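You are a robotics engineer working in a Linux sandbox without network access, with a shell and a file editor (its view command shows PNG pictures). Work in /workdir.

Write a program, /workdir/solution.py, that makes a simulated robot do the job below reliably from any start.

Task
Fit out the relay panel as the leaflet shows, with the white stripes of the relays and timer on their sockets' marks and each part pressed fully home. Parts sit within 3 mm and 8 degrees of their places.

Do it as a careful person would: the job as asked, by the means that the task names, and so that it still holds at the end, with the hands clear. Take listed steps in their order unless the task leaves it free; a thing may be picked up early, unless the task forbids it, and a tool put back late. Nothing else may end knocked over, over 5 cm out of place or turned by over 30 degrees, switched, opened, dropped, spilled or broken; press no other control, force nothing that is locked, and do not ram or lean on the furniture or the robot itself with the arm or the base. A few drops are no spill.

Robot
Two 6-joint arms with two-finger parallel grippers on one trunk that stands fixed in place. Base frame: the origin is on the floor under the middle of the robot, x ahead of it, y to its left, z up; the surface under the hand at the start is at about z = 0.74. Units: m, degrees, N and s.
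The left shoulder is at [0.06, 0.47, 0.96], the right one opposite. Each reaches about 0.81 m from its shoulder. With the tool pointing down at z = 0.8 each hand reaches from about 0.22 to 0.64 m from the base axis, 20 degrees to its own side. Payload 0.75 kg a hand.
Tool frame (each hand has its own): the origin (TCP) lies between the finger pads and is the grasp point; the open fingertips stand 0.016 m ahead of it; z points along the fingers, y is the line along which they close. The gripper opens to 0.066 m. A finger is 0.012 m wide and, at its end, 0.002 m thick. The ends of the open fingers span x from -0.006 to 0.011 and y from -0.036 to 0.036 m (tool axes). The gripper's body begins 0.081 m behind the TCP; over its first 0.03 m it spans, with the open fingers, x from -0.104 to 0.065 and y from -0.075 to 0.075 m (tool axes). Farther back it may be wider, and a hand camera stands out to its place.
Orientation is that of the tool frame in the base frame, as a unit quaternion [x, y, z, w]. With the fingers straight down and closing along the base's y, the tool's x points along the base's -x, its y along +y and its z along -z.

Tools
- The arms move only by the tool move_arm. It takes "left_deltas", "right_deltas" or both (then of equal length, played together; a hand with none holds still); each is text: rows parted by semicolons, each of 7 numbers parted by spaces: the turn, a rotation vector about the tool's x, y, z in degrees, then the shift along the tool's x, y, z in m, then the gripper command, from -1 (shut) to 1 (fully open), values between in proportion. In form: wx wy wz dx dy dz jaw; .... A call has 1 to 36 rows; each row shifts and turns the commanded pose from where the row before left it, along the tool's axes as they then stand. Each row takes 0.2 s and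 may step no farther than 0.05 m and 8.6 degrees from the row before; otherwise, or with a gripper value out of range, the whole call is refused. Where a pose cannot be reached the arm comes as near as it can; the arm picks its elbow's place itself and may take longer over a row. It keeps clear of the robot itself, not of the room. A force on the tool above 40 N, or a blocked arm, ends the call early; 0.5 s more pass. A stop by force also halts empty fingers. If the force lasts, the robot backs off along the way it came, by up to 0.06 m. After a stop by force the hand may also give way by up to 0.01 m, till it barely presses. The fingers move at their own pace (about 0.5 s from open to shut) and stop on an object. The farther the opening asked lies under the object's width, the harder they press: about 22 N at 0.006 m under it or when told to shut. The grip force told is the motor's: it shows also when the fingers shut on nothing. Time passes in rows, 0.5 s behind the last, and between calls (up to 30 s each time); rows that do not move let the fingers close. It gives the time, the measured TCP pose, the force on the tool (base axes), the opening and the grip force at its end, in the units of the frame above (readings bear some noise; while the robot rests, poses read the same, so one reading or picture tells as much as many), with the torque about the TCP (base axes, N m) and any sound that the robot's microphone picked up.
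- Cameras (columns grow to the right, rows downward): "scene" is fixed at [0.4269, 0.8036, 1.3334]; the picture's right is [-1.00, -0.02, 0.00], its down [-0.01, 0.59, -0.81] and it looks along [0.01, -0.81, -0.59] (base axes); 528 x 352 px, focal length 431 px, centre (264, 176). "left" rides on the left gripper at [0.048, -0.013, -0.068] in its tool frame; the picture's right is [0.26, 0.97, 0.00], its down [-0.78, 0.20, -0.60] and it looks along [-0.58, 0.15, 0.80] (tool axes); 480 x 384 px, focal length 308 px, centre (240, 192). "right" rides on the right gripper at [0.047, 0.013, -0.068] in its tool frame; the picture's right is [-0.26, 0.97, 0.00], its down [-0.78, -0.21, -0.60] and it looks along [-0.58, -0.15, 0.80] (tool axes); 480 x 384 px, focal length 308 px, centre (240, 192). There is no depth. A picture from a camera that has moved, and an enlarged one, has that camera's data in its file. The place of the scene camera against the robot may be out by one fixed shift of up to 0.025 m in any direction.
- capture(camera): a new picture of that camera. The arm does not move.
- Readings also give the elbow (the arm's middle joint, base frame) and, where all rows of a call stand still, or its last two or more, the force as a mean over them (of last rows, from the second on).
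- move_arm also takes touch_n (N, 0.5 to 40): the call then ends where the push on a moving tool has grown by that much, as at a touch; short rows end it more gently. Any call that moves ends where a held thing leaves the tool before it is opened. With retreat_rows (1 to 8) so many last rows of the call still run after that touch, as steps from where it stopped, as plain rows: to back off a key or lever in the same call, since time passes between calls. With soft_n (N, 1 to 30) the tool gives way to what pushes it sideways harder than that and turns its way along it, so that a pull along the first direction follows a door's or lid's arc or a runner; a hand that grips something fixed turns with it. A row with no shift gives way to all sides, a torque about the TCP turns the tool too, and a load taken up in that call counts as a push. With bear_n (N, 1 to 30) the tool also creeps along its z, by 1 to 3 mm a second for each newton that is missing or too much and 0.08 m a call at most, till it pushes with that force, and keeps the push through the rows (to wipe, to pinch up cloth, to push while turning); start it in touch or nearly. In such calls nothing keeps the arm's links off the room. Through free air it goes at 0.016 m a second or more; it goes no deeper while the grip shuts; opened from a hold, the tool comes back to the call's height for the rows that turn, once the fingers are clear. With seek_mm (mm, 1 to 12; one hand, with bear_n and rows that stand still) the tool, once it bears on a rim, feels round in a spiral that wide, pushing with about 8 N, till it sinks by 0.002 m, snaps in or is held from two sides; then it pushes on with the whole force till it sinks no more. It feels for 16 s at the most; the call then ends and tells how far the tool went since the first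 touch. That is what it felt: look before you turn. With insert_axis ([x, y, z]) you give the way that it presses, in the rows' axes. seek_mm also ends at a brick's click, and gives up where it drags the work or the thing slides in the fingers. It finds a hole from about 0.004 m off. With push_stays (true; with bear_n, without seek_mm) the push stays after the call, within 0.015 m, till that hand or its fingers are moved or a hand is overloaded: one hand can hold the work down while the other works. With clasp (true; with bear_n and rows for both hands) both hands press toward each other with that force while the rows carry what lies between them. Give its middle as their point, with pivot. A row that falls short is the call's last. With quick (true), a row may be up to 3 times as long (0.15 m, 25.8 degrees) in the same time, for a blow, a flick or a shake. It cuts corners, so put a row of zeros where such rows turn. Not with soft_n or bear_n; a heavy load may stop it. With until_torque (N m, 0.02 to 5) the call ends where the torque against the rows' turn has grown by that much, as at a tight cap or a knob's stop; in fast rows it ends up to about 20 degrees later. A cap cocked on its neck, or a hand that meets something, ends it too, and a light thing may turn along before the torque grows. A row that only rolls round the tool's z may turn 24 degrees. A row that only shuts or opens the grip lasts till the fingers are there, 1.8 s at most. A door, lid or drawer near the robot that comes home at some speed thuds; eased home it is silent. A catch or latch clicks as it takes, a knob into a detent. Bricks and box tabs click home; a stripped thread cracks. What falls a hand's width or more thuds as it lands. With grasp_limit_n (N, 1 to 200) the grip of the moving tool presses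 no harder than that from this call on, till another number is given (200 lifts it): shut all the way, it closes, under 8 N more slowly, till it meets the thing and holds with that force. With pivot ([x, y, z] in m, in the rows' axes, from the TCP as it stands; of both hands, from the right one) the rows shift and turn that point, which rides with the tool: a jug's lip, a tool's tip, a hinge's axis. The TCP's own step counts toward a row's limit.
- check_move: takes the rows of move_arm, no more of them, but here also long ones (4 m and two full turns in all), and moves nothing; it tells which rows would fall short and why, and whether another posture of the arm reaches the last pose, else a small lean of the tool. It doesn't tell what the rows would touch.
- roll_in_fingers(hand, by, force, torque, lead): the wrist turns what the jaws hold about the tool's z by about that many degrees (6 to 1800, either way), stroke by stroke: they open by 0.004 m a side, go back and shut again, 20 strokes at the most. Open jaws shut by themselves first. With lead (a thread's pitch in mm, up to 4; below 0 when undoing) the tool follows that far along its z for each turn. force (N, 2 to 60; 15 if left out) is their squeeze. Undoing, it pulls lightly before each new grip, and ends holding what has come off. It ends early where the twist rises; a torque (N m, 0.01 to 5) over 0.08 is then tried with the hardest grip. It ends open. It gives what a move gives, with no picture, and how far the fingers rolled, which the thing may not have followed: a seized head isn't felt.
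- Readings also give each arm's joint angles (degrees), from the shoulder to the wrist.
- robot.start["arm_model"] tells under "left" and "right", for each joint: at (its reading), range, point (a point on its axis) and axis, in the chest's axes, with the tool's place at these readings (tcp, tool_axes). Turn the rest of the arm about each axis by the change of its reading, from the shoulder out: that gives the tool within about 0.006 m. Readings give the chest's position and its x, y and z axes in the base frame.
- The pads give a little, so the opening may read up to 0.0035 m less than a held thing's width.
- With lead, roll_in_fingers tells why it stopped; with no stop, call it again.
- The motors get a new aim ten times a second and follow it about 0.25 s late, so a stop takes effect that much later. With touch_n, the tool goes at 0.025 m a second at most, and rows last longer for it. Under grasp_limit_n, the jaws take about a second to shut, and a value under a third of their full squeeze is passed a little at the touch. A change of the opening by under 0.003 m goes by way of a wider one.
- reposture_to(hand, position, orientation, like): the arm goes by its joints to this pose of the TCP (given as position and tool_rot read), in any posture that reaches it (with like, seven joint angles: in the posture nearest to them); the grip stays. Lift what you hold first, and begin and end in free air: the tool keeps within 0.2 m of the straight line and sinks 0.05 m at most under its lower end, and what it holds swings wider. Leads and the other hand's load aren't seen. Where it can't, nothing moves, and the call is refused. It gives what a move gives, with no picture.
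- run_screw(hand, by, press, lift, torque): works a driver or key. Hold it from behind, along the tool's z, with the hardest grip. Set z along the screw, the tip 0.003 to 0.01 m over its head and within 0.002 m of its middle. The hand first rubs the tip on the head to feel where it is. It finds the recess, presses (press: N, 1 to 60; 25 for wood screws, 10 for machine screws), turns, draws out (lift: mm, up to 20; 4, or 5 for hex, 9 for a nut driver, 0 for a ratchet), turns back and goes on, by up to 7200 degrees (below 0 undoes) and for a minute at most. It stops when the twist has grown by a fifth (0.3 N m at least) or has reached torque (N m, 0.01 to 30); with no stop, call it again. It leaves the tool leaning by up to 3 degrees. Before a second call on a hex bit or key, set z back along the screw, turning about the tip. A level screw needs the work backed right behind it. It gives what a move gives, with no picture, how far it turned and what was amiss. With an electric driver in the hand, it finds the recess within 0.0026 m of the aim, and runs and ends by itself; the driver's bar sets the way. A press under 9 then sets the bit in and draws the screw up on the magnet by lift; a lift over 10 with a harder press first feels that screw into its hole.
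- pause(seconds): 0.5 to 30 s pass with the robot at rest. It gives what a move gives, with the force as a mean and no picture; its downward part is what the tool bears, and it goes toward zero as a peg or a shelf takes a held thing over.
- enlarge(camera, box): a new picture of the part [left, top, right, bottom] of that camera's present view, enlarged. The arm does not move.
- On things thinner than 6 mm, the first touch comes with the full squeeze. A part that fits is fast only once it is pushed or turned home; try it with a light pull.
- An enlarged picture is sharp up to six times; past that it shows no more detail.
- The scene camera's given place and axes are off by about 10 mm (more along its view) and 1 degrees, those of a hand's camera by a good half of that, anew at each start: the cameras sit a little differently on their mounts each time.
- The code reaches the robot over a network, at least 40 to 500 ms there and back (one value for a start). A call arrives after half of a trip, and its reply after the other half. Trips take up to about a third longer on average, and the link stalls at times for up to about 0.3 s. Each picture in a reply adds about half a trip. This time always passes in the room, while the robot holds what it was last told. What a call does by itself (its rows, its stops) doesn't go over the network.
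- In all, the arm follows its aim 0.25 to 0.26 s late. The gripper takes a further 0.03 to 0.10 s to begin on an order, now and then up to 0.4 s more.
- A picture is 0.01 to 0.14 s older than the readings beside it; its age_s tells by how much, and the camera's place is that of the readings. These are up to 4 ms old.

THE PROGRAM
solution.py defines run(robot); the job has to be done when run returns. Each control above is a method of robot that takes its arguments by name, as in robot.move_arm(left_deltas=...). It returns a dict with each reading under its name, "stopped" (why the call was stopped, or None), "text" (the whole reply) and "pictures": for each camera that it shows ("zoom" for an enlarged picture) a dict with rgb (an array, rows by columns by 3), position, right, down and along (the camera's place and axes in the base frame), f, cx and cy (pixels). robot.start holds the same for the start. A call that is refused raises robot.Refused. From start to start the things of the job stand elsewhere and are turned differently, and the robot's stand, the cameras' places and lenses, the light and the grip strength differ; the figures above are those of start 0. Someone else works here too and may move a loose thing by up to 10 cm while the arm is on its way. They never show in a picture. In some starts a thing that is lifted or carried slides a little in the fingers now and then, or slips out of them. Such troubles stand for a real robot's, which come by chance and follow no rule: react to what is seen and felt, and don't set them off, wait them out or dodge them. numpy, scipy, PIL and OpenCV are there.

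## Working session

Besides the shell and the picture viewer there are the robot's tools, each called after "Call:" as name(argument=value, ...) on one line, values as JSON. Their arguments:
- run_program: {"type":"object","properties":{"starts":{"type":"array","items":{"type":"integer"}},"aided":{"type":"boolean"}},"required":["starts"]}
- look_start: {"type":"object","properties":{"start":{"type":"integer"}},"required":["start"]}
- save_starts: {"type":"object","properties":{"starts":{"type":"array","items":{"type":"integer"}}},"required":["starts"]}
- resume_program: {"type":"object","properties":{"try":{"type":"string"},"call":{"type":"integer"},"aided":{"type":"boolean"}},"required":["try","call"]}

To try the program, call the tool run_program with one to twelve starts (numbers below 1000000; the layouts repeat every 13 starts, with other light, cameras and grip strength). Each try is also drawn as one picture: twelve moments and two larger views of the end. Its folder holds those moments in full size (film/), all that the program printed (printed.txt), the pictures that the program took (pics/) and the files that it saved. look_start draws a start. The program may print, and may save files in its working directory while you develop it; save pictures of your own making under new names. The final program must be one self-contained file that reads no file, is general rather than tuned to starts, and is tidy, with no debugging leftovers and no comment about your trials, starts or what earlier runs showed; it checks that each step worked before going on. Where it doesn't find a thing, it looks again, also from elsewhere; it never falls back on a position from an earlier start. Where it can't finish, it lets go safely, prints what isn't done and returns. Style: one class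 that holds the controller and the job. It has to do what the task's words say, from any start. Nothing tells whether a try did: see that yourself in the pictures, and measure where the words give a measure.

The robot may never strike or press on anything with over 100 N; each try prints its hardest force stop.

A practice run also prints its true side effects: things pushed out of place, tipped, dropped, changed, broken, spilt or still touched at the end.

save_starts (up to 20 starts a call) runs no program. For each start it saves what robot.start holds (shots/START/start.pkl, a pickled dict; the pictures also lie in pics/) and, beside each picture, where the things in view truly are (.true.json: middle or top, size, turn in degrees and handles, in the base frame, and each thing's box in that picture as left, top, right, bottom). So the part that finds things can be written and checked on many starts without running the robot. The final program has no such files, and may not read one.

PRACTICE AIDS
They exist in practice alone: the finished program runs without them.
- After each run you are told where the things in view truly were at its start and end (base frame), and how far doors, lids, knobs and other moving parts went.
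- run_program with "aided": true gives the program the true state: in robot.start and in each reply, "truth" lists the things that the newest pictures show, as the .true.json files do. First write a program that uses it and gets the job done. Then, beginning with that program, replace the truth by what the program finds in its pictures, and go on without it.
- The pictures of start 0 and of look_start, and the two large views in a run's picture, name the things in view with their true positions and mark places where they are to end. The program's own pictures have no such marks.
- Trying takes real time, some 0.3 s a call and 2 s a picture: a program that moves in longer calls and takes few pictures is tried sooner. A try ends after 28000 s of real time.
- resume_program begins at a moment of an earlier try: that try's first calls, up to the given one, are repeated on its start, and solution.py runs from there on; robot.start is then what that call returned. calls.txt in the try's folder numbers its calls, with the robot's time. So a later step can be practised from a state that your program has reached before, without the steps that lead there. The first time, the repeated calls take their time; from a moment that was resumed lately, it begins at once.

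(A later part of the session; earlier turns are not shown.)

Call:
run_program(starts=[65,67,68,70], aided=true)

```text
start 65: the program ran to its end; ended at 242 s after 87 calls; force stops 0; side effects: none; picture: runs/023_start65/film.png
truly, at the start (base frame, m): blue topped relay middle [0.428, 0.023, 0.772], turned 10.0 degrees; orange relay middle [0.369, 0.105, 0.772], turned 87.0 degrees; blue topped relay middle [0.312, 0.234, 0.772], turned 125.0 degrees; grey timer middle [0.49, 0.203, 0.766], turned 158.0 degrees; green fuse middle [0.485, -0.093, 0.747], turned -71.0 degrees; green fuse middle [0.72, -0.18, 0.747], turned -171.0 degrees; red fuse middle [0.615, -0.135, 0.747], turned 81.0 degrees; clear fuse cover middle [0.542, -0.196, 0.758], turned 25.0 degrees; clear fuse cover middle [0.573, -0.296, 0.758], turned -160.0 degrees; clear fuse cover middle [0.278, -0.045, 0.758], turned -16.0 degrees; red link plug middle [0.292, 0.153, 0.759], turned 100.0 degrees; yellow link plug middle [0.412, -0.032, 0.759], turned 93.0 degrees; blue link plug middle [0.614, 0.399, 0.759], turned -160.0 degrees; black link plug middle [0.674, 0.131, 0.759], turned -94.0 degrees
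truly, at the end (base frame, m): blue topped relay middle [0.428, 0.023, 0.772], turned 10.0 degrees; orange relay middle [0.369, 0.105, 0.772], turned 87.0 degrees; blue topped relay middle [0.312, 0.234, 0.772], turned 125.0 degrees; grey timer middle [0.49, 0.203, 0.766], turned 158.0 degrees; green fuse middle [0.485, -0.093, 0.747], turned -71.0 degrees; green fuse middle [0.72, -0.18, 0.747], turned -171.0 degrees; red fuse middle [0.615, -0.135, 0.747], turned 81.0 degrees; clear fuse cover middle [0.542, -0.196, 0.758], turned 25.0 degrees; clear fuse cover middle [0.573, -0.296, 0.758], turned -160.0 degrees; clear fuse cover middle [0.278, -0.045, 0.758], turned -16.0 degrees; red link plug middle [0.292, 0.153, 0.759], turned 100.0 degrees; yellow link plug middle [0.412, -0.032, 0.759], turned 93.0 degrees; blue link plug middle [0.614, 0.399, 0.759], turned -160.0 degrees; black link plug middle [0.674, 0.131, 0.759], turned -94.0 degrees; grey arc cover middle [0.5, -0.52, 0.83], turned -90.0 degrees; red armature middle [0.5, -0.52, 0.812], turned -90.0 degrees
Stopped: the arm fell short
Not fitted: green fuse, green fuse, red fuse, grey cover, grey cover, grey cover, red plug, yellow plug, blue plug, black plug, blue relay, orange relay, blue relay, grey relay

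start 67: the program ran to its end; ended at 1752 s after 797 calls; force stops 1, the hardest at 41 N; side effects: none; picture: runs/023_start67/film.png
truly, at the start (base frame, m): blue topped relay middle [0.698, 0.194, 0.772], turned -180.0 degrees; orange relay middle [0.637, 0.227, 0.772], turned 25.0 degrees; blue topped relay middle [0.717, 0.364, 0.772], turned 73.0 degrees; grey timer middle [0.351, 0.212, 0.774], turned 149.0 degrees; green fuse middle [0.491, -0.079, 0.755], turned 92.0 degrees; green fuse middle [0.658, -0.086, 0.747], turned 166.0 degrees; red fuse middle [0.604, -0.207, 0.747], turned 167.0 degrees; clear fuse cover middle [0.658, 0.066, 0.758], turned -11.0 degrees; clear fuse cover middle [0.377, -0.15, 0.758], turned 111.0 degrees; clear fuse cover middle [0.328, 0.094, 0.758], turned 93.0 degrees; red link plug middle [0.359, 0.354, 0.759], turned 137.0 degrees; yellow link plug middle [0.412, 0.28, 0.759], turned -50.0 degrees; blue link plug middle [0.478, 0.316, 0.759], turned -114.0 degrees; black link plug middle [0.609, 0.295, 0.759], turned -1.0 degrees; new blue coil middle [0.485, -0.26, 0.753], turned -82.0 degrees; grey arc cover middle [0.5, -0.42, 0.83], turned -90.0 degrees
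truly, at the end (base frame, m): blue topped relay middle [0.581, 0.129, 0.785], turned -90.0 degrees; orange relay middle [0.579, 0.191, 0.785], turned -90.0 degrees; blue topped relay middle [0.581, 0.253, 0.785], turned -90.0 degrees; grey timer middle [0.653, 0.063, 0.756], turned -138.0 degrees; green fuse middle [0.489, 0.262, 0.77], turned -90.0 degrees; green fuse middle [0.489, 0.222, 0.77], turned -90.0 degrees; clear fuse cover middle [0.488, 0.182, 0.776], turned -90.0 degrees; clear fuse cover middle [0.488, 0.222, 0.776], turned 90.0 degrees; clear fuse cover middle [0.488, 0.262, 0.776], turned 90.0 degrees; red link plug middle [0.512, 0.124, 0.771], turned -90.0 degrees; yellow link plug middle [0.512, 0.064, 0.771], turned 90.0 degrees; blue link plug middle [0.468, 0.124, 0.771], turned 90.0 degrees; black link plug middle [0.468, 0.064, 0.771], turned -90.0 degrees; grey arc cover middle [0.5, -0.42, 0.83], turned -90.0 degrees; red armature middle [0.5, -0.42, 0.812], turned -90.0 degrees; white coil retainer middle [0.5, -0.42, 0.79], turned -90.0 degrees
grey cover: the part isn't where it was
grey relay: the part slipped out of the fingers
grey relay: no grasp reaches the part
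grey relay: no grasp reaches the part
grey relay: no grasp reaches the part
grey relay: no grasp reaches the part
grey relay: no grasp reaches the part
grey relay: no grasp reaches the part
grey relay: no grasp reaches the part
grey relay: no grasp reaches the part
grey relay: no grasp reaches the part
grey relay: no grasp reaches the part
grey relay: no grasp reaches the part
grey relay: no grasp reaches the part
grey relay: no grasp reaches the part
Not fitted: grey relay

start 68: the program ran to its end; ended at 3587 s after 1721 calls; force stops 10, the hardest at 40 N; side effects: none; picture: runs/023_start68/film.png
truly, at the start (base frame, m): blue topped relay middle [0.296, 0.331, 0.756], turned 136.0 degrees; orange relay middle [0.679, 0.34, 0.772], turned 41.0 degrees; blue topped relay middle [0.397, 0.281, 0.756], turned 57.0 degrees; grey timer middle [0.475, 0.213, 0.768], turned 90.0 degrees; green fuse middle [0.354, 0.038, 0.747], turned 82.0 degrees; green fuse middle [0.387, 0.117, 0.747], turned 51.0 degrees; red fuse middle [0.377, -0.042, 0.747], turned 172.0 degrees; clear fuse cover middle [0.543, -0.098, 0.758], turned -87.0 degrees; clear fuse cover middle [0.296, -0.13, 0.758], turned 164.0 degrees; clear fuse cover middle [0.407, -0.3, 0.758], turned 10.0 degrees; red link plug middle [0.541, 0.206, 0.759], turned 118.0 degrees; yellow link plug middle [0.66, 0.125, 0.759], turned -67.0 degrees; blue link plug middle [0.692, 0.398, 0.759], turned 175.0 degrees; black link plug middle [0.3, 0.162, 0.759], turned 163.0 degrees
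truly, at the end (base frame, m): blue topped relay middle [0.296, 0.331, 0.756], turned 136.0 degrees; orange relay middle [0.58, 0.092, 0.785], turned -90.0 degrees; blue topped relay middle [0.397, 0.281, 0.756], turned 57.0 degrees; grey timer middle [0.58, 0.029, 0.786], turned -90.0 degrees; green fuse middle [0.489, 0.162, 0.77], turned 90.0 degrees; green fuse middle [0.489, 0.122, 0.77], turned -90.0 degrees; red fuse middle [0.489, 0.082, 0.77], turned -90.0 degrees; clear fuse cover middle [0.488, 0.122, 0.776], turned 90.0 degrees; clear fuse cover middle [0.488, 0.082, 0.776], turned 90.0 degrees; clear fuse cover middle [0.488, 0.162, 0.776], turned -90.0 degrees; red link plug middle [0.512, 0.025, 0.772], turned 90.0 degrees; yellow link plug middle [0.512, -0.036, 0.771], turned -90.0 degrees; blue link plug middle [0.468, 0.024, 0.771], turned 90.0 degrees; black link plug middle [0.468, -0.037, 0.771], turned -90.0 degrees; grey arc cover middle [0.5, -0.52, 0.83], turned -90.0 degrees; leaflet middle [0.805, 0.033, 0.873], turned -93.0 degrees
green fuse: the jaws didn't shut on the part as they should
grey cover: the jaws didn't shut on the part as they should
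grey cover: the jaws didn't shut on the part as they should
blue relay: stopped in row 4 (left hand): the force on the tool passed its limit at 40 N (the readings are from after the stop); the commanded pose is now the measured one
blue relay: stopped in row 4 (left hand): the force on the tool passed its limit at 40 N (the readings are from after the stop); the commanded pose is now the measured one
blue relay: stopped in row 4 (left hand): the force on the tool passed its limit at 40 N (the readings are from after the stop); the commanded pose is now the measured one

start 70: the program ran to its end; ended at 1824 s after 875 calls; force stops 0; side effects: none; picture: runs/023_start70/film.png
truly, at the start (base frame, m): blue topped relay middle [0.322, 0.125, 0.772], turned 57.0 degrees; orange relay middle [0.354, 0.022, 0.772], turned 92.0 degrees; blue topped relay middle [0.397, 0.39, 0.772], turned 51.0 degrees; grey timer middle [0.688, 0.125, 0.756], turned 177.0 degrees; green fuse middle [0.648, -0.148, 0.747], turned -70.0 degrees; green fuse middle [0.564, -0.107, 0.747], turned 65.0 degrees; red fuse middle [0.428, -0.045, 0.752], turned 104.0 degrees; clear fuse cover middle [0.563, -0.179, 0.758], turned 102.0 degrees; clear fuse cover middle [0.641, -0.079, 0.758], turned 178.0 degrees; clear fuse cover middle [0.544, -0.255, 0.758], turned 167.0 degrees; red link plug middle [0.618, 0.214, 0.762], turned 0.0 degrees; yellow link plug middle [0.383, 0.144, 0.759], turned 27.0 degrees; blue link plug middle [0.446, 0.204, 0.759], turned 46.0 degrees; black link plug middle [0.353, 0.223, 0.759], turned 50.0 degrees; new blue coil middle [0.485, -0.36, 0.753], turned -82.0 degrees
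truly, at the end (base frame, m): blue topped relay middle [0.579, 0.153, 0.785], turned -90.0 degrees; orange relay middle [0.579, 0.091, 0.785], turned -90.0 degrees; blue topped relay middle [0.58, 0.029, 0.784], turned -90.0 degrees; grey timer middle [0.581, -0.034, 0.787], turned -90.0 degrees; green fuse middle [0.489, 0.162, 0.77], turned -90.0 degrees; green fuse middle [0.489, 0.122, 0.77], turned 90.0 degrees; red fuse middle [0.489, 0.082, 0.77], turned -90.0 degrees; clear fuse cover middle [0.488, 0.122, 0.776], turned -91.0 degrees; clear fuse cover middle [0.488, 0.082, 0.776], turned -91.0 degrees; clear fuse cover middle [0.488, 0.162, 0.776], turned -90.0 degrees; red link plug middle [0.512, 0.024, 0.771], turned -90.0 degrees; yellow link plug middle [0.512, -0.036, 0.771], turned 90.0 degrees; blue link plug middle [0.468, 0.025, 0.771], turned 90.0 degrees; black link plug middle [0.468, -0.036, 0.771], turned -90.0 degrees; grey arc cover middle [0.5, -0.52, 0.83], turned -90.0 degrees; red armature middle [0.5, -0.52, 0.812], turned -90.0 degrees
red plug: the part isn't where it was
All parts are fitted.
```

```bash
cd /workdir; tail -12 runs/023_start65/log.txt | cut -c1-400; echo; grep -n "==== MOVE red plug" runs/023_start67/log.txt | head -1;  grep -v -e settle -e aligned -e "^[0-9]* sight" -e dest runs/023_start67/log.txt | awk '$1>1000' | cut -c1-170 | head -150
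```

```text
111 sight right 0.77 [ 1. 3.2 2. 0.6 0.1 -0.1]
116 sight right 0.74 [-0.3 1.8 0. 0.3 -0.1 0.4]
137 sight right 0.75 [ 1. -0.3 1.3 0.4 -0.4 -0.1]
150 sight right 0.76 [ 0.2 0.3 -0.4 0.2 0.1 -0. ]
154 sight right 0.77 [-0.5 0.8 0.3 0.2 0.4 0.1]
157 sight right 0.75 [-0.5 0.6 -0.5 0.1 0.1 -0.1]
160 sight right 0.74 [ 0.4 -0.3 0. 0.2 0.3 0. ]
167 pass False 8 ['greenfuse', 'redfuse', 'greycover', 'redplug', 'yellowplug', 'blueplug', 'blackplug', 'bluerelay', 'orangerelay', 'greyrelay']
209 inspect [29, 30] greC g 1.22 o 0.80 from greC 1.11 1.21 2 moved [-0.6 -0.2 0.4] 179 err [-1.7 1.9 -1.6] tilt 0 0 yaw -16.00 163 
223 inspect [31, 32] greC g 1.18 o 0.79 from greC 1.10 1.18 2 moved [-0.8 0.2 1.7] 0 err [-2.7 -0. -0.9] tilt 0 0 yaw 25.00 -154 
230 STOPPED None ['left hand out of reach, approached as far as the arm can: row 13 (row 13: joint 5 at its end (1 is at the shoulder); short by 0.01 m and 2.0 degrees)']
242 END cpu 40 real 225 home 0

272:884 ==== MOVE red plug 0.10 left [362. 353.7 759.5] call 408 cpu 78 real 766
1003 shut 12.00 13.00 [0.2 0.5 1. ] 33.00
1016 measure [139, 140] bluP g 1.09 o 0.80 moved [ 0.7 -0.2 -1.1] 1 err [ 0.2 0.6 -1.7] tilt 1 1 yaw 90.00 -89 
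1020 measure [141, 142] bluP g 1.09 o 0.80 moved [ 0.3 0.1 -0. ] 0 err [-0.4 1. -1.1] tilt 0 0 yaw 89.00 -90 
1020 pre [-0.1 -0.5 24.1 0.2 -0.3 -0.1]
1020 heard snap
1024 stop stopped in row 3 (left hand): it sank and bears again, or is held from two sides; the commanded pose is now th []
1024 seek True [ 0.5 -0.2 0.1 0. -0.3 0.3]
1040 inspect [143, 144] bluP g 0.97 o 0.80 from bluP 1.09 0.97 2 moved [-0.6 -0.9 1.3] 1 err [-0.4 -0.6 -0.8] tilt 0 0 yaw 90.00 -90 
1040 off seat 1.07 1.42 0.88 True
1040 ==== MOVE black plug 0.15 left [612.2 292.4 758.8] call 487 cpu 83 real 897
1044 hover [145] blaP g 1.24 o 0.78 moved [-0.1 -0.4 -0.2] 0 err [ 1. -1.1 -0.4] tilt 0 0 yaw -1.00 0 
1051 shut 11.80 13.00 [0.1 0. 0.5] 33.20
1061 measure [146, 147] blaP g 1.24 o 0.79 moved [ 0.9 -0.2 -3.9] 0 err [-0.6 0.3 -0.4] tilt 0 0 yaw -90.00 89 
1064 measure [148, 149] blaP g 1.24 o 0.78 moved [0.1 0.1 0.4] 1 err [-0.8 0.3 -0.1] tilt 1 1 yaw -90.00 89 
1068 pre [ 0.3 0.6 19.3 -0.3 -0.1 -0. ]
1068 heard snap
1075 stop stopped in row 3 (left hand): it sank and bears again, or is held from two sides; the commanded pose is now th []
1075 seek True [-0.2 0.4 1.3 -0.4 -0. -0.7]
1089 inspect [150, 151] blaP g 1.18 o 0.76 from blaP 1.24 1.18 3 moved [-3.4 0.6 -1.1] 12 err [-3.9 0.7 -1.1] tilt 0 12 yaw -90.00 89 
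1089 off seat 3.11 0.16 12.54 True
1108 push 3.00 [-3.4 0.1] 2.24 [-6.8, 5.5, 4.3] False
1110 push 7.00 [-3.4 0.1] 2.26 [-8.3, 6.1, 8.2] False
1110 push 11.00 [-3.2 0. ] 2.21 [-9.3, 7.6, 12.2] False
1111 push 15.00 [-3. -0.1] 2.14 [-6.3, 6.1, 16.8] False
1112 push 19.00 [-2.9 -0.1] 2.04 [-8.3, 7.3, 19.0] False
1113 push 23.00 [-2.8 -0.2] 1.93 [-10.7, 9.5, 20.1] False
1114 push 27.00 [-2.7 -0.2] 1.91 [-11.5, 9.7, 23.3] False
1115 push 31.00 [-2.6 -0.3] 1.89 [-13.1, 11.4, 26.4] False
1117 push 35.00 [-2.6 -0.3] 1.86 [-12.3, 10.0, 29.5] False
1118 push 39.00 [-2.5 -0.4] 1.84 [-12.7, 10.4, 31.7] False
1118 push 43.00 [-2.4 -0.3] 1.72 [-14.1, 13.4, 33.6] False
1120 STOPPED stopped in row 2 (left hand): the force on the tool passed its limit at 41 N (the readings are from after the []
1120 push 47.00 [-2.4 -0.4] 1.80 [1.2, -1.8, 0.2] False
1138 inspect [153, 154] blaP g 1.16 o 0.77 from blaP 1.18 1.16 3 moved [ 3. -0.5 1. ] 13 err [-0.9 0.2 -1.1] tilt 0 0 yaw -90.00 89 
1138 off seat 0.35 1.18 0.97 False
1138 ==== MOVE blue relay 4.50 left [720. 360.5 770.3] call 545 cpu 92 real 977
1149 hover [155] bluR g 1.09 o 0.82 moved [ 0.4 -0.6 1.5] 0 err [ 1.2 -2.3 -0.2] tilt 0 0 yaw 73.00 72 [ 2.6 -1.1 -1.5 -1.3]
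1156 shut 32.10 32.80 [0.4 0.2 0.3] 33.40
1166 measure [156, 157] bluR g 1.09 o 0.75 moved [-0.4 -0.4 -0.5] 1 err [ 1.2 -0.1 -0.6] tilt 1 0 yaw -45.00 -45 [ 2.6 -1.1 -1.5 -1.3]
1169 measure [158, 159] bluR g 1.09 o 0.77 moved [ 0.2 0.1 -0.1] 0 err [1.4 0.3 0.1] tilt 1 0 yaw -45.00 -45 [ 3.7 -1.2 -1.6 -1.4]
1170 pre [ 0.2 0.7 18.1 0.2 0.1 0.2]
1189 stop None []
1189 seek False [-2.8 -0. 0.5 -0.2 -0.2 1.5]
1189 measure [160, 161] bluR g 1.09 o 0.76 moved [-0.3 -0.5 0.3] 0 err [ 1.1 -0.1 -0. ] tilt 1 0 yaw -44.00 -43 [ 4.3 -1. -1.7 -1.4]
1206 inspect [162, 163] bluR g 1.12 o 0.87 from bluR 1.09 1.12 2 moved [ 0.7 0.5 -0.2] 1 err [ 1.8 0.4 -0.2] tilt 0 0 yaw -44.00 -44 [ 4.3 -1.4 -1.9 -1.3]
1206 ==== MOVE blue relay 0.09 left [471. 358.6 776.8] call 574 cpu 99 real 1030
1219 hover [164] bluR g 1.12 o 0.84 moved [0.3 0.1 0.2] 0 err [ 2.1 0.5 -0. ] tilt 0 0 yaw -44.00 -44 [ 4.3 -1.4 -1.9 -1.3]
1226 shut 32.10 32.80 [-0.5 0.4 -0.2] 32.50
1236 measure [165, 166] bluR g 1.12 o 0.75 moved [ 0.4 0.2 -0.4] 0 err [ 0.8 -0.1 -0.4] tilt 1 1 yaw -89.00 -90 [ 4.3 -1.4 -1.9 -1.3]
1239 measure [167, 168] bluR g 1.12 o 0.75 moved [0.2 0.1 0. ] 0 err [ 1.1 -0.7 -0.7] tilt 0 0 yaw -90.00 -90 [ 3.3 -1.2 -1.4 -0.8]
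1239 pre [ 0.7 0.6 21.3 -0.3 -0.4 -0.5]
1239 heard snap
1244 stop stopped in row 3 (left hand): it sank and bears again, or is held from two sides; the commanded pose is now th []
1244 seek True [ 1.8 -0.5 -0.2 -0.4 -1. -0.1]
1254 inspect [169, 170] bluR g 1.06 o 0.85 from bluR 1.12 1.06 2 moved [-0.8 0.5 -0.3] 2 err [ 0.2 -0.3 -1.5] tilt 1 1 yaw -90.00 -90 [ 3.6 -1. -1.1 -1.2]
1254 off seat 0.63 -0.50 1.26 True
1254 ==== MOVE orange relay 1.89 left [640.2 224.1 771.5] call 599 cpu 103 real 1069
1266 hover [171] oraR g 1.09 o 0.82 moved [-0.3 -0. -0.5] 0 err [ 0.6 -1.1 -1. ] tilt 0 0 yaw 25.00 25 [ 2.9 -1.1 -1.5 -1.5]
1273 shut 32.10 32.80 [ 0.1 -0.4 0.1] 33.10
1285 measure [172, 173] oraR g 1.09 o 0.76 moved [0.4 0.9 0.9] 0 err [ 0. -1. 0.3] tilt 1 0 yaw -91.00 -91 [ 2.9 -1.1 -1.5 -1.5]
1288 measure [174, 175] oraR g 1.09 o 0.74 moved [ 0.2 -0.3 0.3] 0 err [-0.2 -0.8 0.6] tilt 0 0 yaw -90.00 -90 [ 3. -1.2 -0.9 -1.2]
1288 pre [-0.2 0.8 20.6 0.6 -0.1 -0.2]
1292 stop stopped in row 3 (left hand): it sank and bears again, or is held from two sides; the commanded pose is now th []
1292 seek False [ 1.2 -3.3 4.1 -0. 0.3 -0.3]
1292 measure [176, 177] oraR g 1.09 o 0.77 moved [-0.5 1.7 0.2] 3 err [-0.2 -0.1 -0.6] tilt 4 3 yaw -90.00 -90 [ 3.1 -1.3 -0.6 -1.1]
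1294 push 3.00 [ 1.4 -2.7] 4.27 [7.7, -3.4, 1.2] False
1294 push 7.00 [-0. -0.1] 4.53 [5.8, -2.5, 0.3] False
1295 push 11.00 [-0.2 -0. ] 4.53 [7.4, -2.7, 1.6] False
1296 push 15.00 [-0.3 0.1] 4.63 [2.5, -1.5, 1.1] False
1297 push 19.00 [-0.3 -0. ] 4.63 [2.3, -1.9, 6.3] False
1298 push 23.00 [-0.3 -0. ] 4.55 [6.8, -3.2, 8.6] False
1299 push 27.00 [-0.4 -0. ] 4.55 [7.0, -4.7, 10.4] False
1300 push 31.00 [-0.5 0.1] 4.57 [2.6, -2.0, 11.5] False
1301 push 35.00 [-0.5 -0. ] 4.57 [-1.8, -0.8, 13.6] False
1302 push 39.00 [-0.3 -0.1] 4.54 [3.5, -2.6, 12.2] False
1302 heard snap
1303 push 43.00 [-0.9 -0. ] 3.29 [7.6, -4.2, 16.1] True
1322 inspect [178, 179] oraR g 1.00 o 0.84 from oraR 1.09 1.00 2 moved [ 0.3 -0.4 0.1] 1 err [ 0.2 -0.2 -0.4] tilt 1 1 yaw -90.00 -90 [ 3.9 -1.5 -0.8 -1.5]
1322 off seat 0.86 0.62 1.36 True
1322 ==== MOVE blue relay 6.17 left [700. 189.9 771.2] call 640 cpu 108 real 1140
1328 hover [180] bluR g 1.02 o 0.87 moved [-0.3 0.1 -0. ] 0 err [-0.5 -2.2 -0.8] tilt 0 0 yaw -180.00 179 [ 3.5 -1.6 -1.3 -1. ]
1335 shut 32.10 32.80 [ 0.4 -0.8 0.4] 33.00
1352 measure [181, 182] bluR g 1.02 o 0.75 moved [-0.2 0.2 0.2] 0 err [ 2.1 0.5 -0.6] tilt 1 0 yaw 30.00 29 [ 3.5 -1.6 -1.3 -1. ]
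1355 measure [183, 184] bluR g 1.02 o 0.77 moved [ 0.3 0. -0. ] 0 err [ 2. 0.6 -0.2] tilt 0 0 yaw 30.00 29 [ 3.1 -1.5 -0.8 -1.2]
1355 pre [ 0.8 0.6 20.7 0.1 -0.4 -0.1]
1374 stop None []
1374 seek False [ 2.8 -0.8 -0.1 0.2 0.2 0.6]
1374 measure [185, 186] bluR g 1.02 o 0.77 moved [-0. -0.3 0.7] 0 err [ 2.1 -0.1 -0.3] tilt 1 0 yaw 31.00 30 [ 2.7 -1.5 -0.5 -0.9]
1395 inspect [187, 188] bluR g 1.07 o 0.86 from bluR 1.02 1.07 2 moved [-0.4 -0.5 -0.4] 1 err [ 1.7 0.5 -0.7] tilt 0 0 yaw 31.00 30 [ 3. -1.7 -1.1 -1.4]
1395 ==== MOVE blue relay 0.43 left [471.9 362.6 776.3] call 669 cpu 112 real 1208
1406 hover [189] bluR g 1.07 o 0.87 moved [0.3 0.1 0. ] 0 err [ 2. 0.6 -0.7] tilt 0 0 yaw 31.00 30 [ 3. -1.7 -1.1 -1.4]
1414 shut 32.10 32.80 [ 0.5 -0.6 -0.5] 32.70
1425 measure [190, 191] bluR g 1.07 o 0.77 moved [0.4 0.6 0.5] 1 err [-0.7 0.2 0.4] tilt 1 1 yaw -90.00 -90 [ 3. -1.7 -1.1 -1.4]
1428 measure [192, 193] bluR g 1.07 o 0.79 moved [ 0. -0.2 -0.1] 0 err [-0.2 -0.2 0.3] tilt 0 0 yaw -90.00 -90 [ 2.6 -1.1 -0.9 -0.9]
1428 pre [-0.8 0.1 21.3 -0.1 0.3 0.2]
1428 heard snap
1442 stop stopped in row 3 (left hand): it sank and bears again, or is held from two sides; the commanded pose is now th []
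1442 seek True [ 1.2 -0.2 -0.2 -0.4 -0.6 0.2]
1457 inspect [194, 195] bluR g 0.80 o 0.74 from bluR 1.07 0.80 3 moved [-0.3 0.2 0.4] 2 err [-0.8 -0.3 -0.8] tilt 1 1 yaw -90.00 -90 [ 3.5 -1. -1. -1.3]
1457 off seat 0.67 0.24 1.45 True
1457 ==== MOVE grey relay 1.07 left [352.7 212.4 774.8] call 696 cpu 117 real 1271
1468 hover [196] greR g 1.20 o 0.84 moved [-0.1 0.7 0. ] 0 err [-0.6 3. 0.8] tilt 0 0 yaw 149.00 148 [ 2.5 -1.1 -1.1 -1.3]
1475 shut 32.10 32.80 [-1.1 -0.3 0.9] 33.30
1486 MISHAP the part slipped out of the fingers
1498 inspect [197, 198] greR g 0.38 o 0.37 from greR 1.20 0.04 3 moved [-11.2 10.8 -73.6] 176 err [-84.8 15.5 9.5] tilt 90 95 yaw -138.00 -67 [-0. -0.4 -0.3 -0. ]
1541 pass False 8 ['greyrelay']
1559 inspect [204, 205] greR g 0.90 o 0.73 from greR 1.03 0.90 3 moved [-1.3 0.1 0.4] 0 err [-1.9 -1. 0.2] tilt 90 90 yaw -138.00 -137 [ 2.8 -0.7 -0. -0.1]
1559 pass True 3 []
1559 pass False 16 []
1559 pass True 6 []
1559 ==== MOVE grey relay inf None [653.3 60.1 756.2] call 731 cpu 127 real 1352
1559 MISHAP no grasp reaches the part
1573 inspect [206, 207] greR g 1.18 o 0.84 from greR 0.90 1.18 2 moved [ 1.2 0.1 -0.7] 1 err [-0.7 -0.9 -0.4] tilt 90 89 yaw -138.00 -138 [ 3.4 -1. -0.2 -0.2]
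1573 ==== MOVE grey relay inf None [654.5 60.2 755.6] call 736 cpu 128 real 1362
1573 MISHAP no grasp reaches the part
1588 inspect [208, 209] greR g 0.93 o 0.75 from greR 1.18 0.93 3 moved [-1.4 -0.2 0.9] 1 err [-2.1 -1.2 0.5] tilt 90 90 yaw -138.00 -137 [ 3.5 -0.9 -0.1 -0.1]
1588 ==== MOVE grey relay inf None [653.1 60. 756.5] call 741 cpu 129 real 1372
1588 MISHAP no grasp reaches the part
1602 inspect [210, 211] greR g 1.19 o 0.84 from greR 0.93 1.19 2 moved [ 1.3 0.2 -1. ] 1 err [-0.8 -1. -0.4] tilt 90 89 yaw -138.00 -138 [ 3.8 -1.1 -0.3 -0.3]
1602 ==== MOVE grey relay inf None [654.4 60.2 755.6] call 746 cpu 130 real 1381
1602 MISHAP no grasp reaches the part
1617 inspect [212, 213] greR g 0.94 o 0.76 from greR 1.19 0.94 3 moved [-1.3 -0. 0.9] 1 err [-2.1 -1. 0.5] tilt 90 90 yaw -138.00 -137 [ 3.8 -1. -0.2 -0.2]
1617 ==== MOVE grey relay inf None [653.1 60.1 756.5] call 751 cpu 131 real 1391
1617 MISHAP no grasp reaches the part
1630 inspect [214, 215] greR g 1.19 o 0.84 from greR 0.94 1.19 2 moved [ 1.4 0. -0.9] 1 err [-0.7 -1. -0.4] tilt 90 89 yaw -138.00 -138 [ 4. -1.1 -0.3 -0.3]
1630 ==== MOVE grey relay inf None [654.5 60.2 755.6] call 756 cpu 132 real 1401
1630 MISHAP no grasp reaches the part
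1645 inspect [216, 217] greR g 0.94 o 0.75 from greR 1.19 0.94 3 moved [-1.4 -0.1 0.9] 2 err [-2.1 -1.1 0.5] tilt 90 90 yaw -138.00 -137 [ 3.8 -1. -0.2 -0.2]
1645 ==== MOVE grey relay inf None [653.1 60.1 756.5] call 761 cpu 133 real 1413
1645 MISHAP no grasp reaches the part
1659 inspect [218, 219] greR g 1.18 o 0.84 from greR 0.94 1.18 2 moved [ 1.3 0.1 -1. ] 2 err [-0.8 -1. -0.5] tilt 90 89 yaw -138.00 -138 [ 4. -1.1 -0.3 -0.3]
1659 ==== MOVE grey relay inf None [654.4 60.2 755.5] call 766 cpu 134 real 1423
1659 MISHAP no grasp reaches the part
1674 inspect [220, 221] greR g 0.93 o 0.75 from greR 1.18 0.93 3 moved [-1.3 -0.2 1. ] 1 err [-2.1 -1.2 0.5] tilt 90 90 yaw -138.00 -137 [ 3.8 -1. -0.2 -0.2]
1674 ==== MOVE grey relay inf None [653.1 60. 756.5] call 771 cpu 136 real 1433
1674 MISHAP no grasp reaches the part
1688 inspect [222, 223] greR g 1.19 o 0.84 from greR 0.93 1.19 2 moved [ 1.3 0.2 -0.9] 1 err [-0.7 -1. -0.4] tilt 90 89 yaw -138.00 -138 [ 3.9 -1.2 -0.3 -0.3]
1688 ==== MOVE grey relay inf None [654.4 60.2 755.6] call 776 cpu 136 real 1442
1688 MISHAP no grasp reaches the part
1704 inspect [224, 225] greR g 0.94 o 0.75 from greR 1.19 0.94 3 moved [-1.3 -0. 0.7] 2 err [-2. -1. 0.3] tilt 90 90 yaw -138.00 -137 [ 3.8 -1. -0.2 -0.2]
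1704 ==== MOVE grey relay inf None [653.2 60.2 756.3] call 781 cpu 138 real 1454
1704 MISHAP no grasp reaches the part
1717 inspect [226, 227] greR g 1.18 o 0.84 from greR 0.94 1.18 2 moved [ 1.3 -0. -0.7] 2 err [-0.7 -1. -0.5] tilt 90 89 yaw -138.00 -138 [ 3.9 -1.2 -0.3 -0.3]
1717 ==== MOVE grey relay inf None [654.5 60.2 755.5] call 786 cpu 139 real 1463
1717 MISHAP no grasp reaches the part
1732 inspect [228, 229] greR g 0.93 o 0.75 from greR 1.18 0.93 3 moved [-1.3 -0.1 0.8] 1 err [-2.1 -1.1 0.4] tilt 90 90 yaw -138.00 -137 [ 3.9 -1. -0.2 -0.2]
1732 ==== MOVE grey relay inf None [653.1 60.1 756.4] call 791 cpu 140 real 1474
1732 MISHAP no grasp reaches the part
1746 inspect [230, 231] greR g 1.18 o 0.84 from greR 0.93 1.18 2 moved [ 1.3 0.2 -0.8] 1 err [-0.8 -0.9 -0.5] tilt 90 89 yaw -138.00 -138 [ 4. -1.2 -0.3 -0.3]
1752 END cpu 141 real 1487 home 13
```

View /workdir/runs/023_start67/film.png

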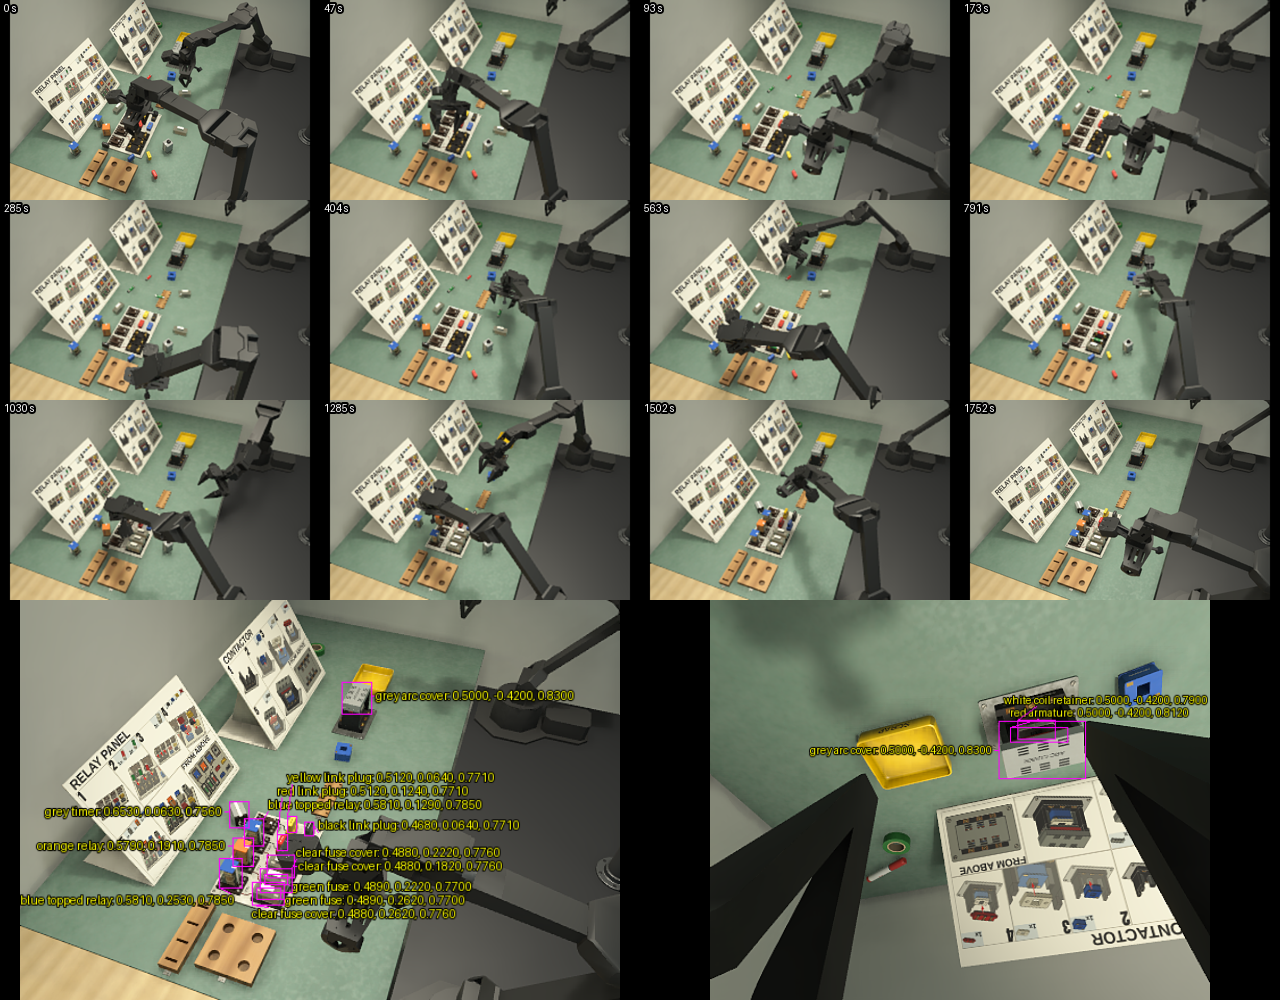

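```bash
cd /workdir && cat > dev/lg.sh <<'E'
#!/bin/bash
# lg.sh RUN from to [width]
grep -v -e " settle " -e aligned -e "^[0-9]* sight" -e " dest " -e "heard snap" -e " stop stopped in row . (.* hand): it sank" /workdir/runs/$1/log.txt | awk -v a=$2 -v b=$3 '$1>=a && $1<=b' | cut -c1-${4:-170}
E
cat > dev/sm.sh <<'E'
#!/bin/bash
# short summary of runs
for r in "$@"; do echo "## $r"; grep -e "====" -e MISHAP -e STOPPED -e END -e Traceback -e Error -e " seek " -e "off seat" -e "set down" -e "heard [^s]" /workdir/runs/$r/log.txt | python3 -c "
import sys,re
o=''
for l in sys.stdin:
    w=l.split()
    if '====' in l: o+='\n%s %s%s c%s %s'%(w[0],w[3][:3],w[4][0].upper(),w[5],w[6][0])
    elif ' seek ' in l: o+=' seek'+w[2][0]
    elif 'off seat' in l: o+=' off(%s)'%' '.join(x[:-1] for x in w[3:6])
    elif 'set down' in l: o+=' down'
    else: o+=' |'+l.strip()[:70]
print(o)"; done
E
chmod +x dev/*.sh; dev/sm.sh 023_start68 023_start70
```

```text
## 023_start68

400 greF c0.30 l seekT off(1.3 -0.5 0.1)
456 greF c0.32 l |470 MISHAP the jaws didn't shut on the part as they should
537 greF c0.32 l seekT off(0.8 0.9 0.1)
597 redF c0.42 l seekT off(0.7 0.3 0.1)
663 greC c1.08 l |680 MISHAP the jaws didn't shut on the part as they should
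701 greC c1.18 l |713 MISHAP the jaws didn't shut on the part as they should
734 greC c3.56 r down
791 greC c0.00 l seekT off(0.1 0.4 0.3)
839 greC c3.87 r down
895 greC c0.02 l seekT off(0.0 0.6 0.4)
946 greC c3.00 r seekT off(0.1 0.6 0.3)
1014 redP c0.89 l seekF off(0.3 2.6 0.7) off(0.5 1.9 0.6)
1111 yelP c2.72 l seekF off(1.2 4.0 1.9) off(0.4 2.0 1.0) off(0.2 0.9 0.3)
1265 bluP c0.71 l seekT off(0.2 1.1 1.0)
1316 blaP c0.88 l seekT off(0.2 1.7 2.1)
1378 bluR c0.76 l seekF
1460 bluR c6.60 l |1480 STOPPED stopped in row 5 (left hand): the force on the tool passe |1482 STOPPED stopped in row 4 (left hand): the force on the tool passe |1482 MISHAP stopped in row 4 (left hand): the force on the tool passed |1484 STOPPED stopped in row 5 (left hand): the force on the tool passe
1500 bluR c0.40 l seekF
1575 bluR c6.55 l down
1643 bluR c1.24 l seekF
1730 bluR c6.61 l down
1790 bluR c1.23 l seekF
1875 bluR c6.65 l down
1948 bluR c1.25 l seekF
2035 bluR c6.61 l down
2106 bluR c1.24 l seekF
2192 bluR c6.62 l down
2259 bluR c1.24 l seekF
2331 bluR c6.62 l |2348 STOPPED stopped in row 5 (left hand): the force on the tool passe |2350 STOPPED stopped in row 4 (left hand): the force on the tool passe |2350 MISHAP stopped in row 4 (left hand): the force on the tool passed |2352 STOPPED stopped in row 5 (left hand): the force on the tool passe |2354 STOPPED stopped in row 5 (left hand): the force on the tool passe
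2374 oraR c1.78 l seekF off(0.6 0.4 1.0)
2458 bluR c7.74 l |2481 STOPPED stopped in row 5 (left hand): the force on the tool passe |2483 STOPPED stopped in row 4 (left hand): the force on the tool passe |2483 MISHAP stopped in row 4 (left hand): the force on the tool passed |2485 STOPPED stopped in row 5 (left hand): the force on the tool passe
2561 bluR c1.89 l seekF
2666 bluR c7.09 l down
2714 bluR c1.42 l seekF
2818 bluR c7.17 l down
2869 bluR c1.41 l seekF
2970 bluR c7.14 l down
3027 bluR c1.40 l seekF
3125 bluR c7.15 l down
3182 bluR c1.40 l seekF
3281 bluR c7.15 l down
3339 bluR c1.40 l seekF
3439 bluR c7.14 l down
3494 bluR c1.40 l seekF
3587 greR c5.63 l
3587 recC clast): F |3587 END cpu 337 real 3038 home 11
## 023_start70

430 greF c4.54 r down
476 greF c0.17 l seekT off(0.2 0.3 0.3)
533 greF c4.56 r down
571 greF c0.22 l seekT off(0.7 2.0 0.6) off(0.7 0.2 0.0)
660 redF c0.81 l seekT off(1.6 0.3 0.3)
718 greC c3.57 r down
781 greC c0.05 l seekT off(0.0 0.1 0.1)
841 greC c3.66 r down
891 greC c0.06 l seekT off(0.1 0.2 0.7)
951 greC c3.40 r seekT off(0.1 0.3 0.5)
1006 redP c0.70 l seekF off(0.4 2.2 1.1) off(2.2 0.2 9.8)
1162 oraR c4.12 l seekF
1237 redP c7.97 r |1243 MISHAP the part isn't where it was off(0.1 1.0 0.5) off(0.3 0.5 1.2)
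1315 yelP c3.01 l seekT off(0.5 1.6 1.1)
1368 bluP c0.50 l seekF off(0.2 1.2 2.0)
1430 blaP c0.79 l seekT off(0.3 1.8 0.6)
1488 greR c8.63 l down
1548 bluR c0.21 l seekF off(0.8 0.4 1.3)
1613 oraR c0.62 l seekF off(1.6 0.9 2.8)
1682 bluR c1.58 l seekT off(0.6 -0.1 0.9)
1751 greR c2.00 r seekT off(0.5 0.3 2.4) |1824 END cpu 132 real 1551 home 14
```

```bash
cd /workdir && cat src/f_grasp.py
```

```text
# ---------------------------------------------------------------- planning grasps

PAD = np.array([3.5, 0, 11]) * MM
TIP = np.array([3.5, 0, 16]) * MM
PLAY = 0.008
RELEASE = 0.006
REGRASP = 3.0


@functools.cache
def grasps_of(shape):
    """Tool poses in a part's frame, the widths that they grip, their costs, and their extra costs at the seat."""
    if shape == "fuse":
        grips = [((x, 0, z), 0, 13.7, abs(x) / 30 + cost, 0) for x in (-7, 0, 7) for z, cost in ((1, 0), (3.5, 1))]
        grips.append(((0, 0, 2), 90, 50.7, 1, np.inf))
    elif shape == "cover":
        grips = [((0, 0, 30.5), 0, 12, 0, 0), ((0, 0, 30.5), 90, 30, 0.3, 0), ((0, 0, 14), 0, 27.9, 0.8, np.inf)]
    elif shape == "plug":
        grips = [((0, 0, 13), 90, 13, 0, 0), ((0, 0, 13), 0, 31, 0.2, 0)]
        grips += [((x, 0, 13), 0, 31, 0.5, 0) for x in (-3, 3)] + [((0, y, 13), 90, 13, 1, np.inf) for y in (-8, 8)]
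    else:
        grips = [((0, 0, z), yaw, 32.8, cost, 0) for z, cost in ((30, 0), (41, 0.2)) for yaw in range(0, 360, 90)]
        grips += [(turn("z", yaw)[:3, :3] @ (x, 0, z), yaw, 32.8, 1, np.inf)
                  for x in (-9, 9) for z in (20, 38) for yaw in range(0, 360, 90)]
    tilts = np.arange(-60, 61, 6) if shape == "fuse" else np.arange(-180, 180, 6)
    tools = np.concatenate([pose(at=np.multiply(point, MM)) @ turn("z", yaw) @ turn("y", 180 + tilts) @ pose(at=-PAD)
                            for point, yaw, *_ in grips])
    widths, costs, at_seat = np.repeat([grip[2:] for grip in grips], len(tilts), 0).T
    return tools, widths * MM, costs, at_seat


def alike(kind, frame, roll=48):
    """The poses in which the part fills the same room and serves the same."""
    if kind["shape"] == "fuse":
        level = frame @ turn("x", np.degrees(np.arctan2(-frame[2, 1], frame[2, 2])))
        return combined(level, turn("x", np.arange(-roll, roll + 1, 8)), turn("z", [0, 180]))
    return frame @ turn("z", [0] if kind["shape"] == "relay" else [0, 180])


def margins_of(heights):
    """The map grown by wider and wider margins, each with the cost of coming within it."""
    things = np.where(heights > TABLE + MM, heights, 0)
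    return [(padded(things, side * MM) + above * MM, cost)
            for side, above, cost in ((8, 5, 0.3), (4, 3, 1.0), (2, 1, 3.0), (0, 0, np.inf))]


def crowding(margins, tools, openings):
    """The cost of how near the hand comes to things at each of the poses."""
    costs = np.zeros(len(tools))
    for opening in np.unique(openings):
        points, index = hand_points(opening).astype(np.float32), np.flatnonzero(openings == opening)
        for some in np.array_split(index, len(index) // 500 + 1):
            placed = apply(tools[some].astype(np.float32), points)
            column, row = np.moveaxis(np.rint(cells(placed)).astype(int), -1, 0)
            cell = row.clip(0, MAP_SIZE[0] - 1) * MAP_SIZE[1] + column.clip(0, MAP_SIZE[1] - 1)
            for heights, cost in margins:
                costs[some[(placed[..., 2] < heights.ravel()[cell]).any(1)]] = cost
            costs[some[placed[..., 2].min(1) < TABLE - MM]] = np.inf
    return costs


def effort(hand, margins, tools, openings):
    """The cost of taking the hand to each of the poses; infinite where it can't go."""
    costs = np.full(tools.shape[:-2], np.inf)
    openings = np.broadcast_to(openings, costs.shape)
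    upright = (tools[..., 2, 2] < -0.3) & (openings <= FULL_OPENING)
    costs[upright] = 1.5 * strain(hand, tools[upright]) + 2 * (1 + tools[upright][:, 2, 2])
    within = np.isfinite(costs)
    costs[within] += crowding(margins, tools[within], openings[within])
    return costs


def efforts(margins, tools, openings):
    return np.array([effort(hand, margins, tools, openings) for hand in SIDE])


def pick_options(part, margins):
    """The cost of each hand's each grasp on a loose part, the tool's pose for it and the opening it needs.

    Where nothing better is left, the jaws meet the part askew and turn it. Grasps that have failed cost more.
    """
    kind, middle = part["kind"], pose(at=middle_of(part))
    grasps, widths, own, _ = grasps_of(kind["shape"])
    skews, same = np.array([0, -10, 10, -20, 20, -32, 32, -44, 44]), alike(kind, part["pose"], 24)
    tools = combined(middle @ turn("z", skews) @ inverse(middle), same)[:, None] @ grasps
    skews = np.radians(np.repeat(np.abs(skews), len(same)))[:, None]
    openings = widths / np.cos(skews) + 0.016 * np.tan(skews) + PLAY
    costs = efforts(margins, tools, openings) + skews * (1 + 300 * widths) + own
    for failed in part.get("failed", ()):
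        costs += 3 * ramp(norm(tools[..., :3, :3] - failed[:3, :3]).max(-1), 0.8, 0.2)
    best, each = costs.argmin(1), np.arange(len(grasps))
    return costs.min(1), tools[best, each], openings[best, each]


def rests_for(kind, panel, heights, avoid):
    """Poses in which a part may be set down in between, away from some places, and the cost of each."""
    plan, yaws = ground_plan(), turn("z", np.arange(0, 360, 30))
    taken = np.any([norm(plan - place[:2]) < 0.06 for place in avoid], 0)
    room = cv2.distanceTransform(((heights < TABLE + MM) & ~taken).astype(np.uint8), cv2.DIST_L2, 3) * CELL
    room = np.minimum(room, plan[..., 0] - BENCH_EDGE - 0.02)
    reaches = [norm(plan - SHOULDER[hand][:2]) for hand in SIDE]
    spots = []
    for far in (np.maximum(*reaches).clip(0.57), np.abs(reaches[0] - 0.48), np.abs(reaches[1] - 0.48)):
        worth = 8 * np.minimum(room, 0.05) + np.minimum(room, 0.09) - far - 0.3 * norm(plan - panel[:2, 3])
        spots.append(plan[np.unravel_index(worth.argmax(), worth.shape)])
    ways = [(np.eye(4), 0.5 if kind["shape"] in ("fuse", "cover") else 2.5)]
    if kind["shape"] == "cover":
        ways += [(turn("x", side), 1) for side in (-90, 90)]
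    elif kind["shape"] != "fuse":
        ways += [(turn("y", 90) @ turn("z", side), 1) for side in range(0, 360, 90 if kind["shape"] == "relay" else 180)]
    ways = [(way @ pose(at=-kind["middle"]), cost) for way, cost in ways]
    rests = [(shift(*spot, TABLE - lowest(kind, way)) @ yaw @ way, cost)
             for spot in spots for way, cost in ways for yaw in yaws]
    holes, turns = {"relay": (RELAY_RESTS, range(0, 360, 15)), "plug": (PLUG_RESTS, (90, 270))}.get(
        kind["shape"], ((), ()))
    for x, y in holes:
        hole = panel @ shift(x * MM, y * MM, HOLDER_TOP * MM)
        around = norm(plan - hole[:2, 3]) < 0.028
        if heights[around].max() < hole[2, 3] + MM and not (taken & around).any():
            rests += [(hole @ turn("z", angle), 0.5) for angle in turns]
    return tuple(map(np.array, zip(*rests)))


def heights_with(ground, parts):
    heights = ground.copy()
    for part in parts:
        raise_map(heights, part["kind"]["solids"], part["pose"])
    return heights


def seat_is_free(seated, parts):
    loose = heights_with(np.zeros(MAP_SIZE, np.float32), [part for part in parts if not part.get("home")])
    return headroom(padded(loose, 0.002), seated["pose"], seated["kind"]["rough"]["points"]) > 0


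def seat_costs(seated, margins):
    """The cost of seating a part with each hand's each grasp."""
    grasps, widths, _, at_seat = grasps_of(seated["kind"]["shape"])
    return efforts(margins, alike(seated["kind"], seated["pose"])[:, None] @ grasps, widths + RELEASE).min(1) + at_seat


def plan_move(part, seated, parts, ground, panel, before=(), avoid=()):
    """The best grasp with which to start a loose part on its way to its seat, by way of rests if need be.

    If other parts have to be seated before it, it is only set aside.
    """
    kind = part["kind"]
    grasps, widths, own, _ = grasps_of(kind["shape"])
    heights = heights_with(ground, others(parts, part))
    margins = margins_of(heights)
    picks, tools, openings = pick_options(part, margins)
    if picks.min() == np.inf or not (before or seat_is_free(seated, others(parts, part))):
        return {"cost": np.inf, "part": part}
    direct = seat_costs(seated, margins_of(heights_with(ground, before)) if before else margins)
    rests, rest_costs = rests_for(kind, panel, heights, avoid)
    at_rest, by_rest = efforts(margins, rests[:, None] @ grasps, widths + PLAY), direct
    for _ in range(3):
        onward = (at_rest + own + np.minimum(direct, by_rest)[:, None]).min((0, 2)) + rest_costs + REGRASP
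        by_rest = (at_rest + onward[:, None]).min(1)
    costs = picks + (by_rest if before else np.minimum(direct, by_rest))
    best = np.unravel_index(costs.argmin(), costs.shape)
    return {"cost": costs[best], "part": part, "hand": list(SIDE)[best[0]], "tool": tools[best], "grasp": grasps[best[1]],
            "opening": openings[best], "width": widths[best[1]], "seated": None if before else seated,
            "rests": rests, "onward": onward, "margins": margins}


def next_move(to_do, parts, ground, panel):
    """What to take next: a part for the next seat, or else one that has to be set aside first.

    That is one which stands in the way, or one which would be hard to reach once this seat is filled.
    """
    def aside(part, avoid):
        turn_of = next((k for k, seated in enumerate(to_do) if k and seated["kind"] is part["kind"]), None)
        if turn_of is None or part.get("moves", 0) >= 2:
            return {"cost": np.inf}
        return plan_move(part, to_do[turn_of], parts, ground, panel, to_do[:turn_of], avoid)

    def pick_cost(part, around):
        return pick_options(part, margins_of(heights_with(ground, others(around, part))))[0].min()

    seated, loose = to_do[0], [part for part in parts if not part.get("home")]
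    moves = [plan_move(part, seated, parts, ground, panel) for part in loose if part["kind"] is seated["kind"]]
    best = min(moves, key=lambda move: move["cost"])
    places = np.array([middle_of(best["part"]), middle_of(seated)])
    near = sorted(others(loose, best["part"]), key=lambda part: norm(places - middle_of(part)).min())
    if best["cost"] > 9:
        for gone in ([near[k]] if k < 4 else near[:4] for k in range(min(len(near), 5))):
            if plan_move(best["part"], seated, others(parts, *gone), ground, panel)["cost"] < best["cost"] - 3:
                move = next((move for move in (aside(part, places) for part in gone) if move["cost"] < np.inf), None)
                if move:
                    return move
    for part in near:
        if norm(middle_of(part) - places[1] - [0.07, 0, 0]) < 0.16:
            later = pick_cost(part, others(parts, best["part"]) + [seated])
            if later > 4 and pick_cost(part, parts) < later - 2.5 and (move := aside(part, places))["cost"] < np.inf:
                return move
    return best


def press_plan(part, margins):
    """The hand and the pose with which the shut fingertips best press on the middle of a part's top."""
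    top = middle_of(part) + UP * (part["kind"]["fine"]["corners"][:, 2].max() - part["kind"]["middle"][2])
    heading = np.degrees(np.arctan2(part["pose"][1, 0], part["pose"][0, 0]))
    tools = combined(pose(at=top), turn("z", heading + np.arange(0, 360, 15)), turn("y", np.arange(120, 241, 5)),
                     pose(at=-TIP))
    costs = efforts(margins, tools, 0)
    hand, best = np.unravel_index(costs.argmin(), costs.shape)
    if costs[hand, best] == np.inf:
        raise RuntimeError("no finger reaches the part's top")
    return list(SIDE)[hand], tools[best]
```

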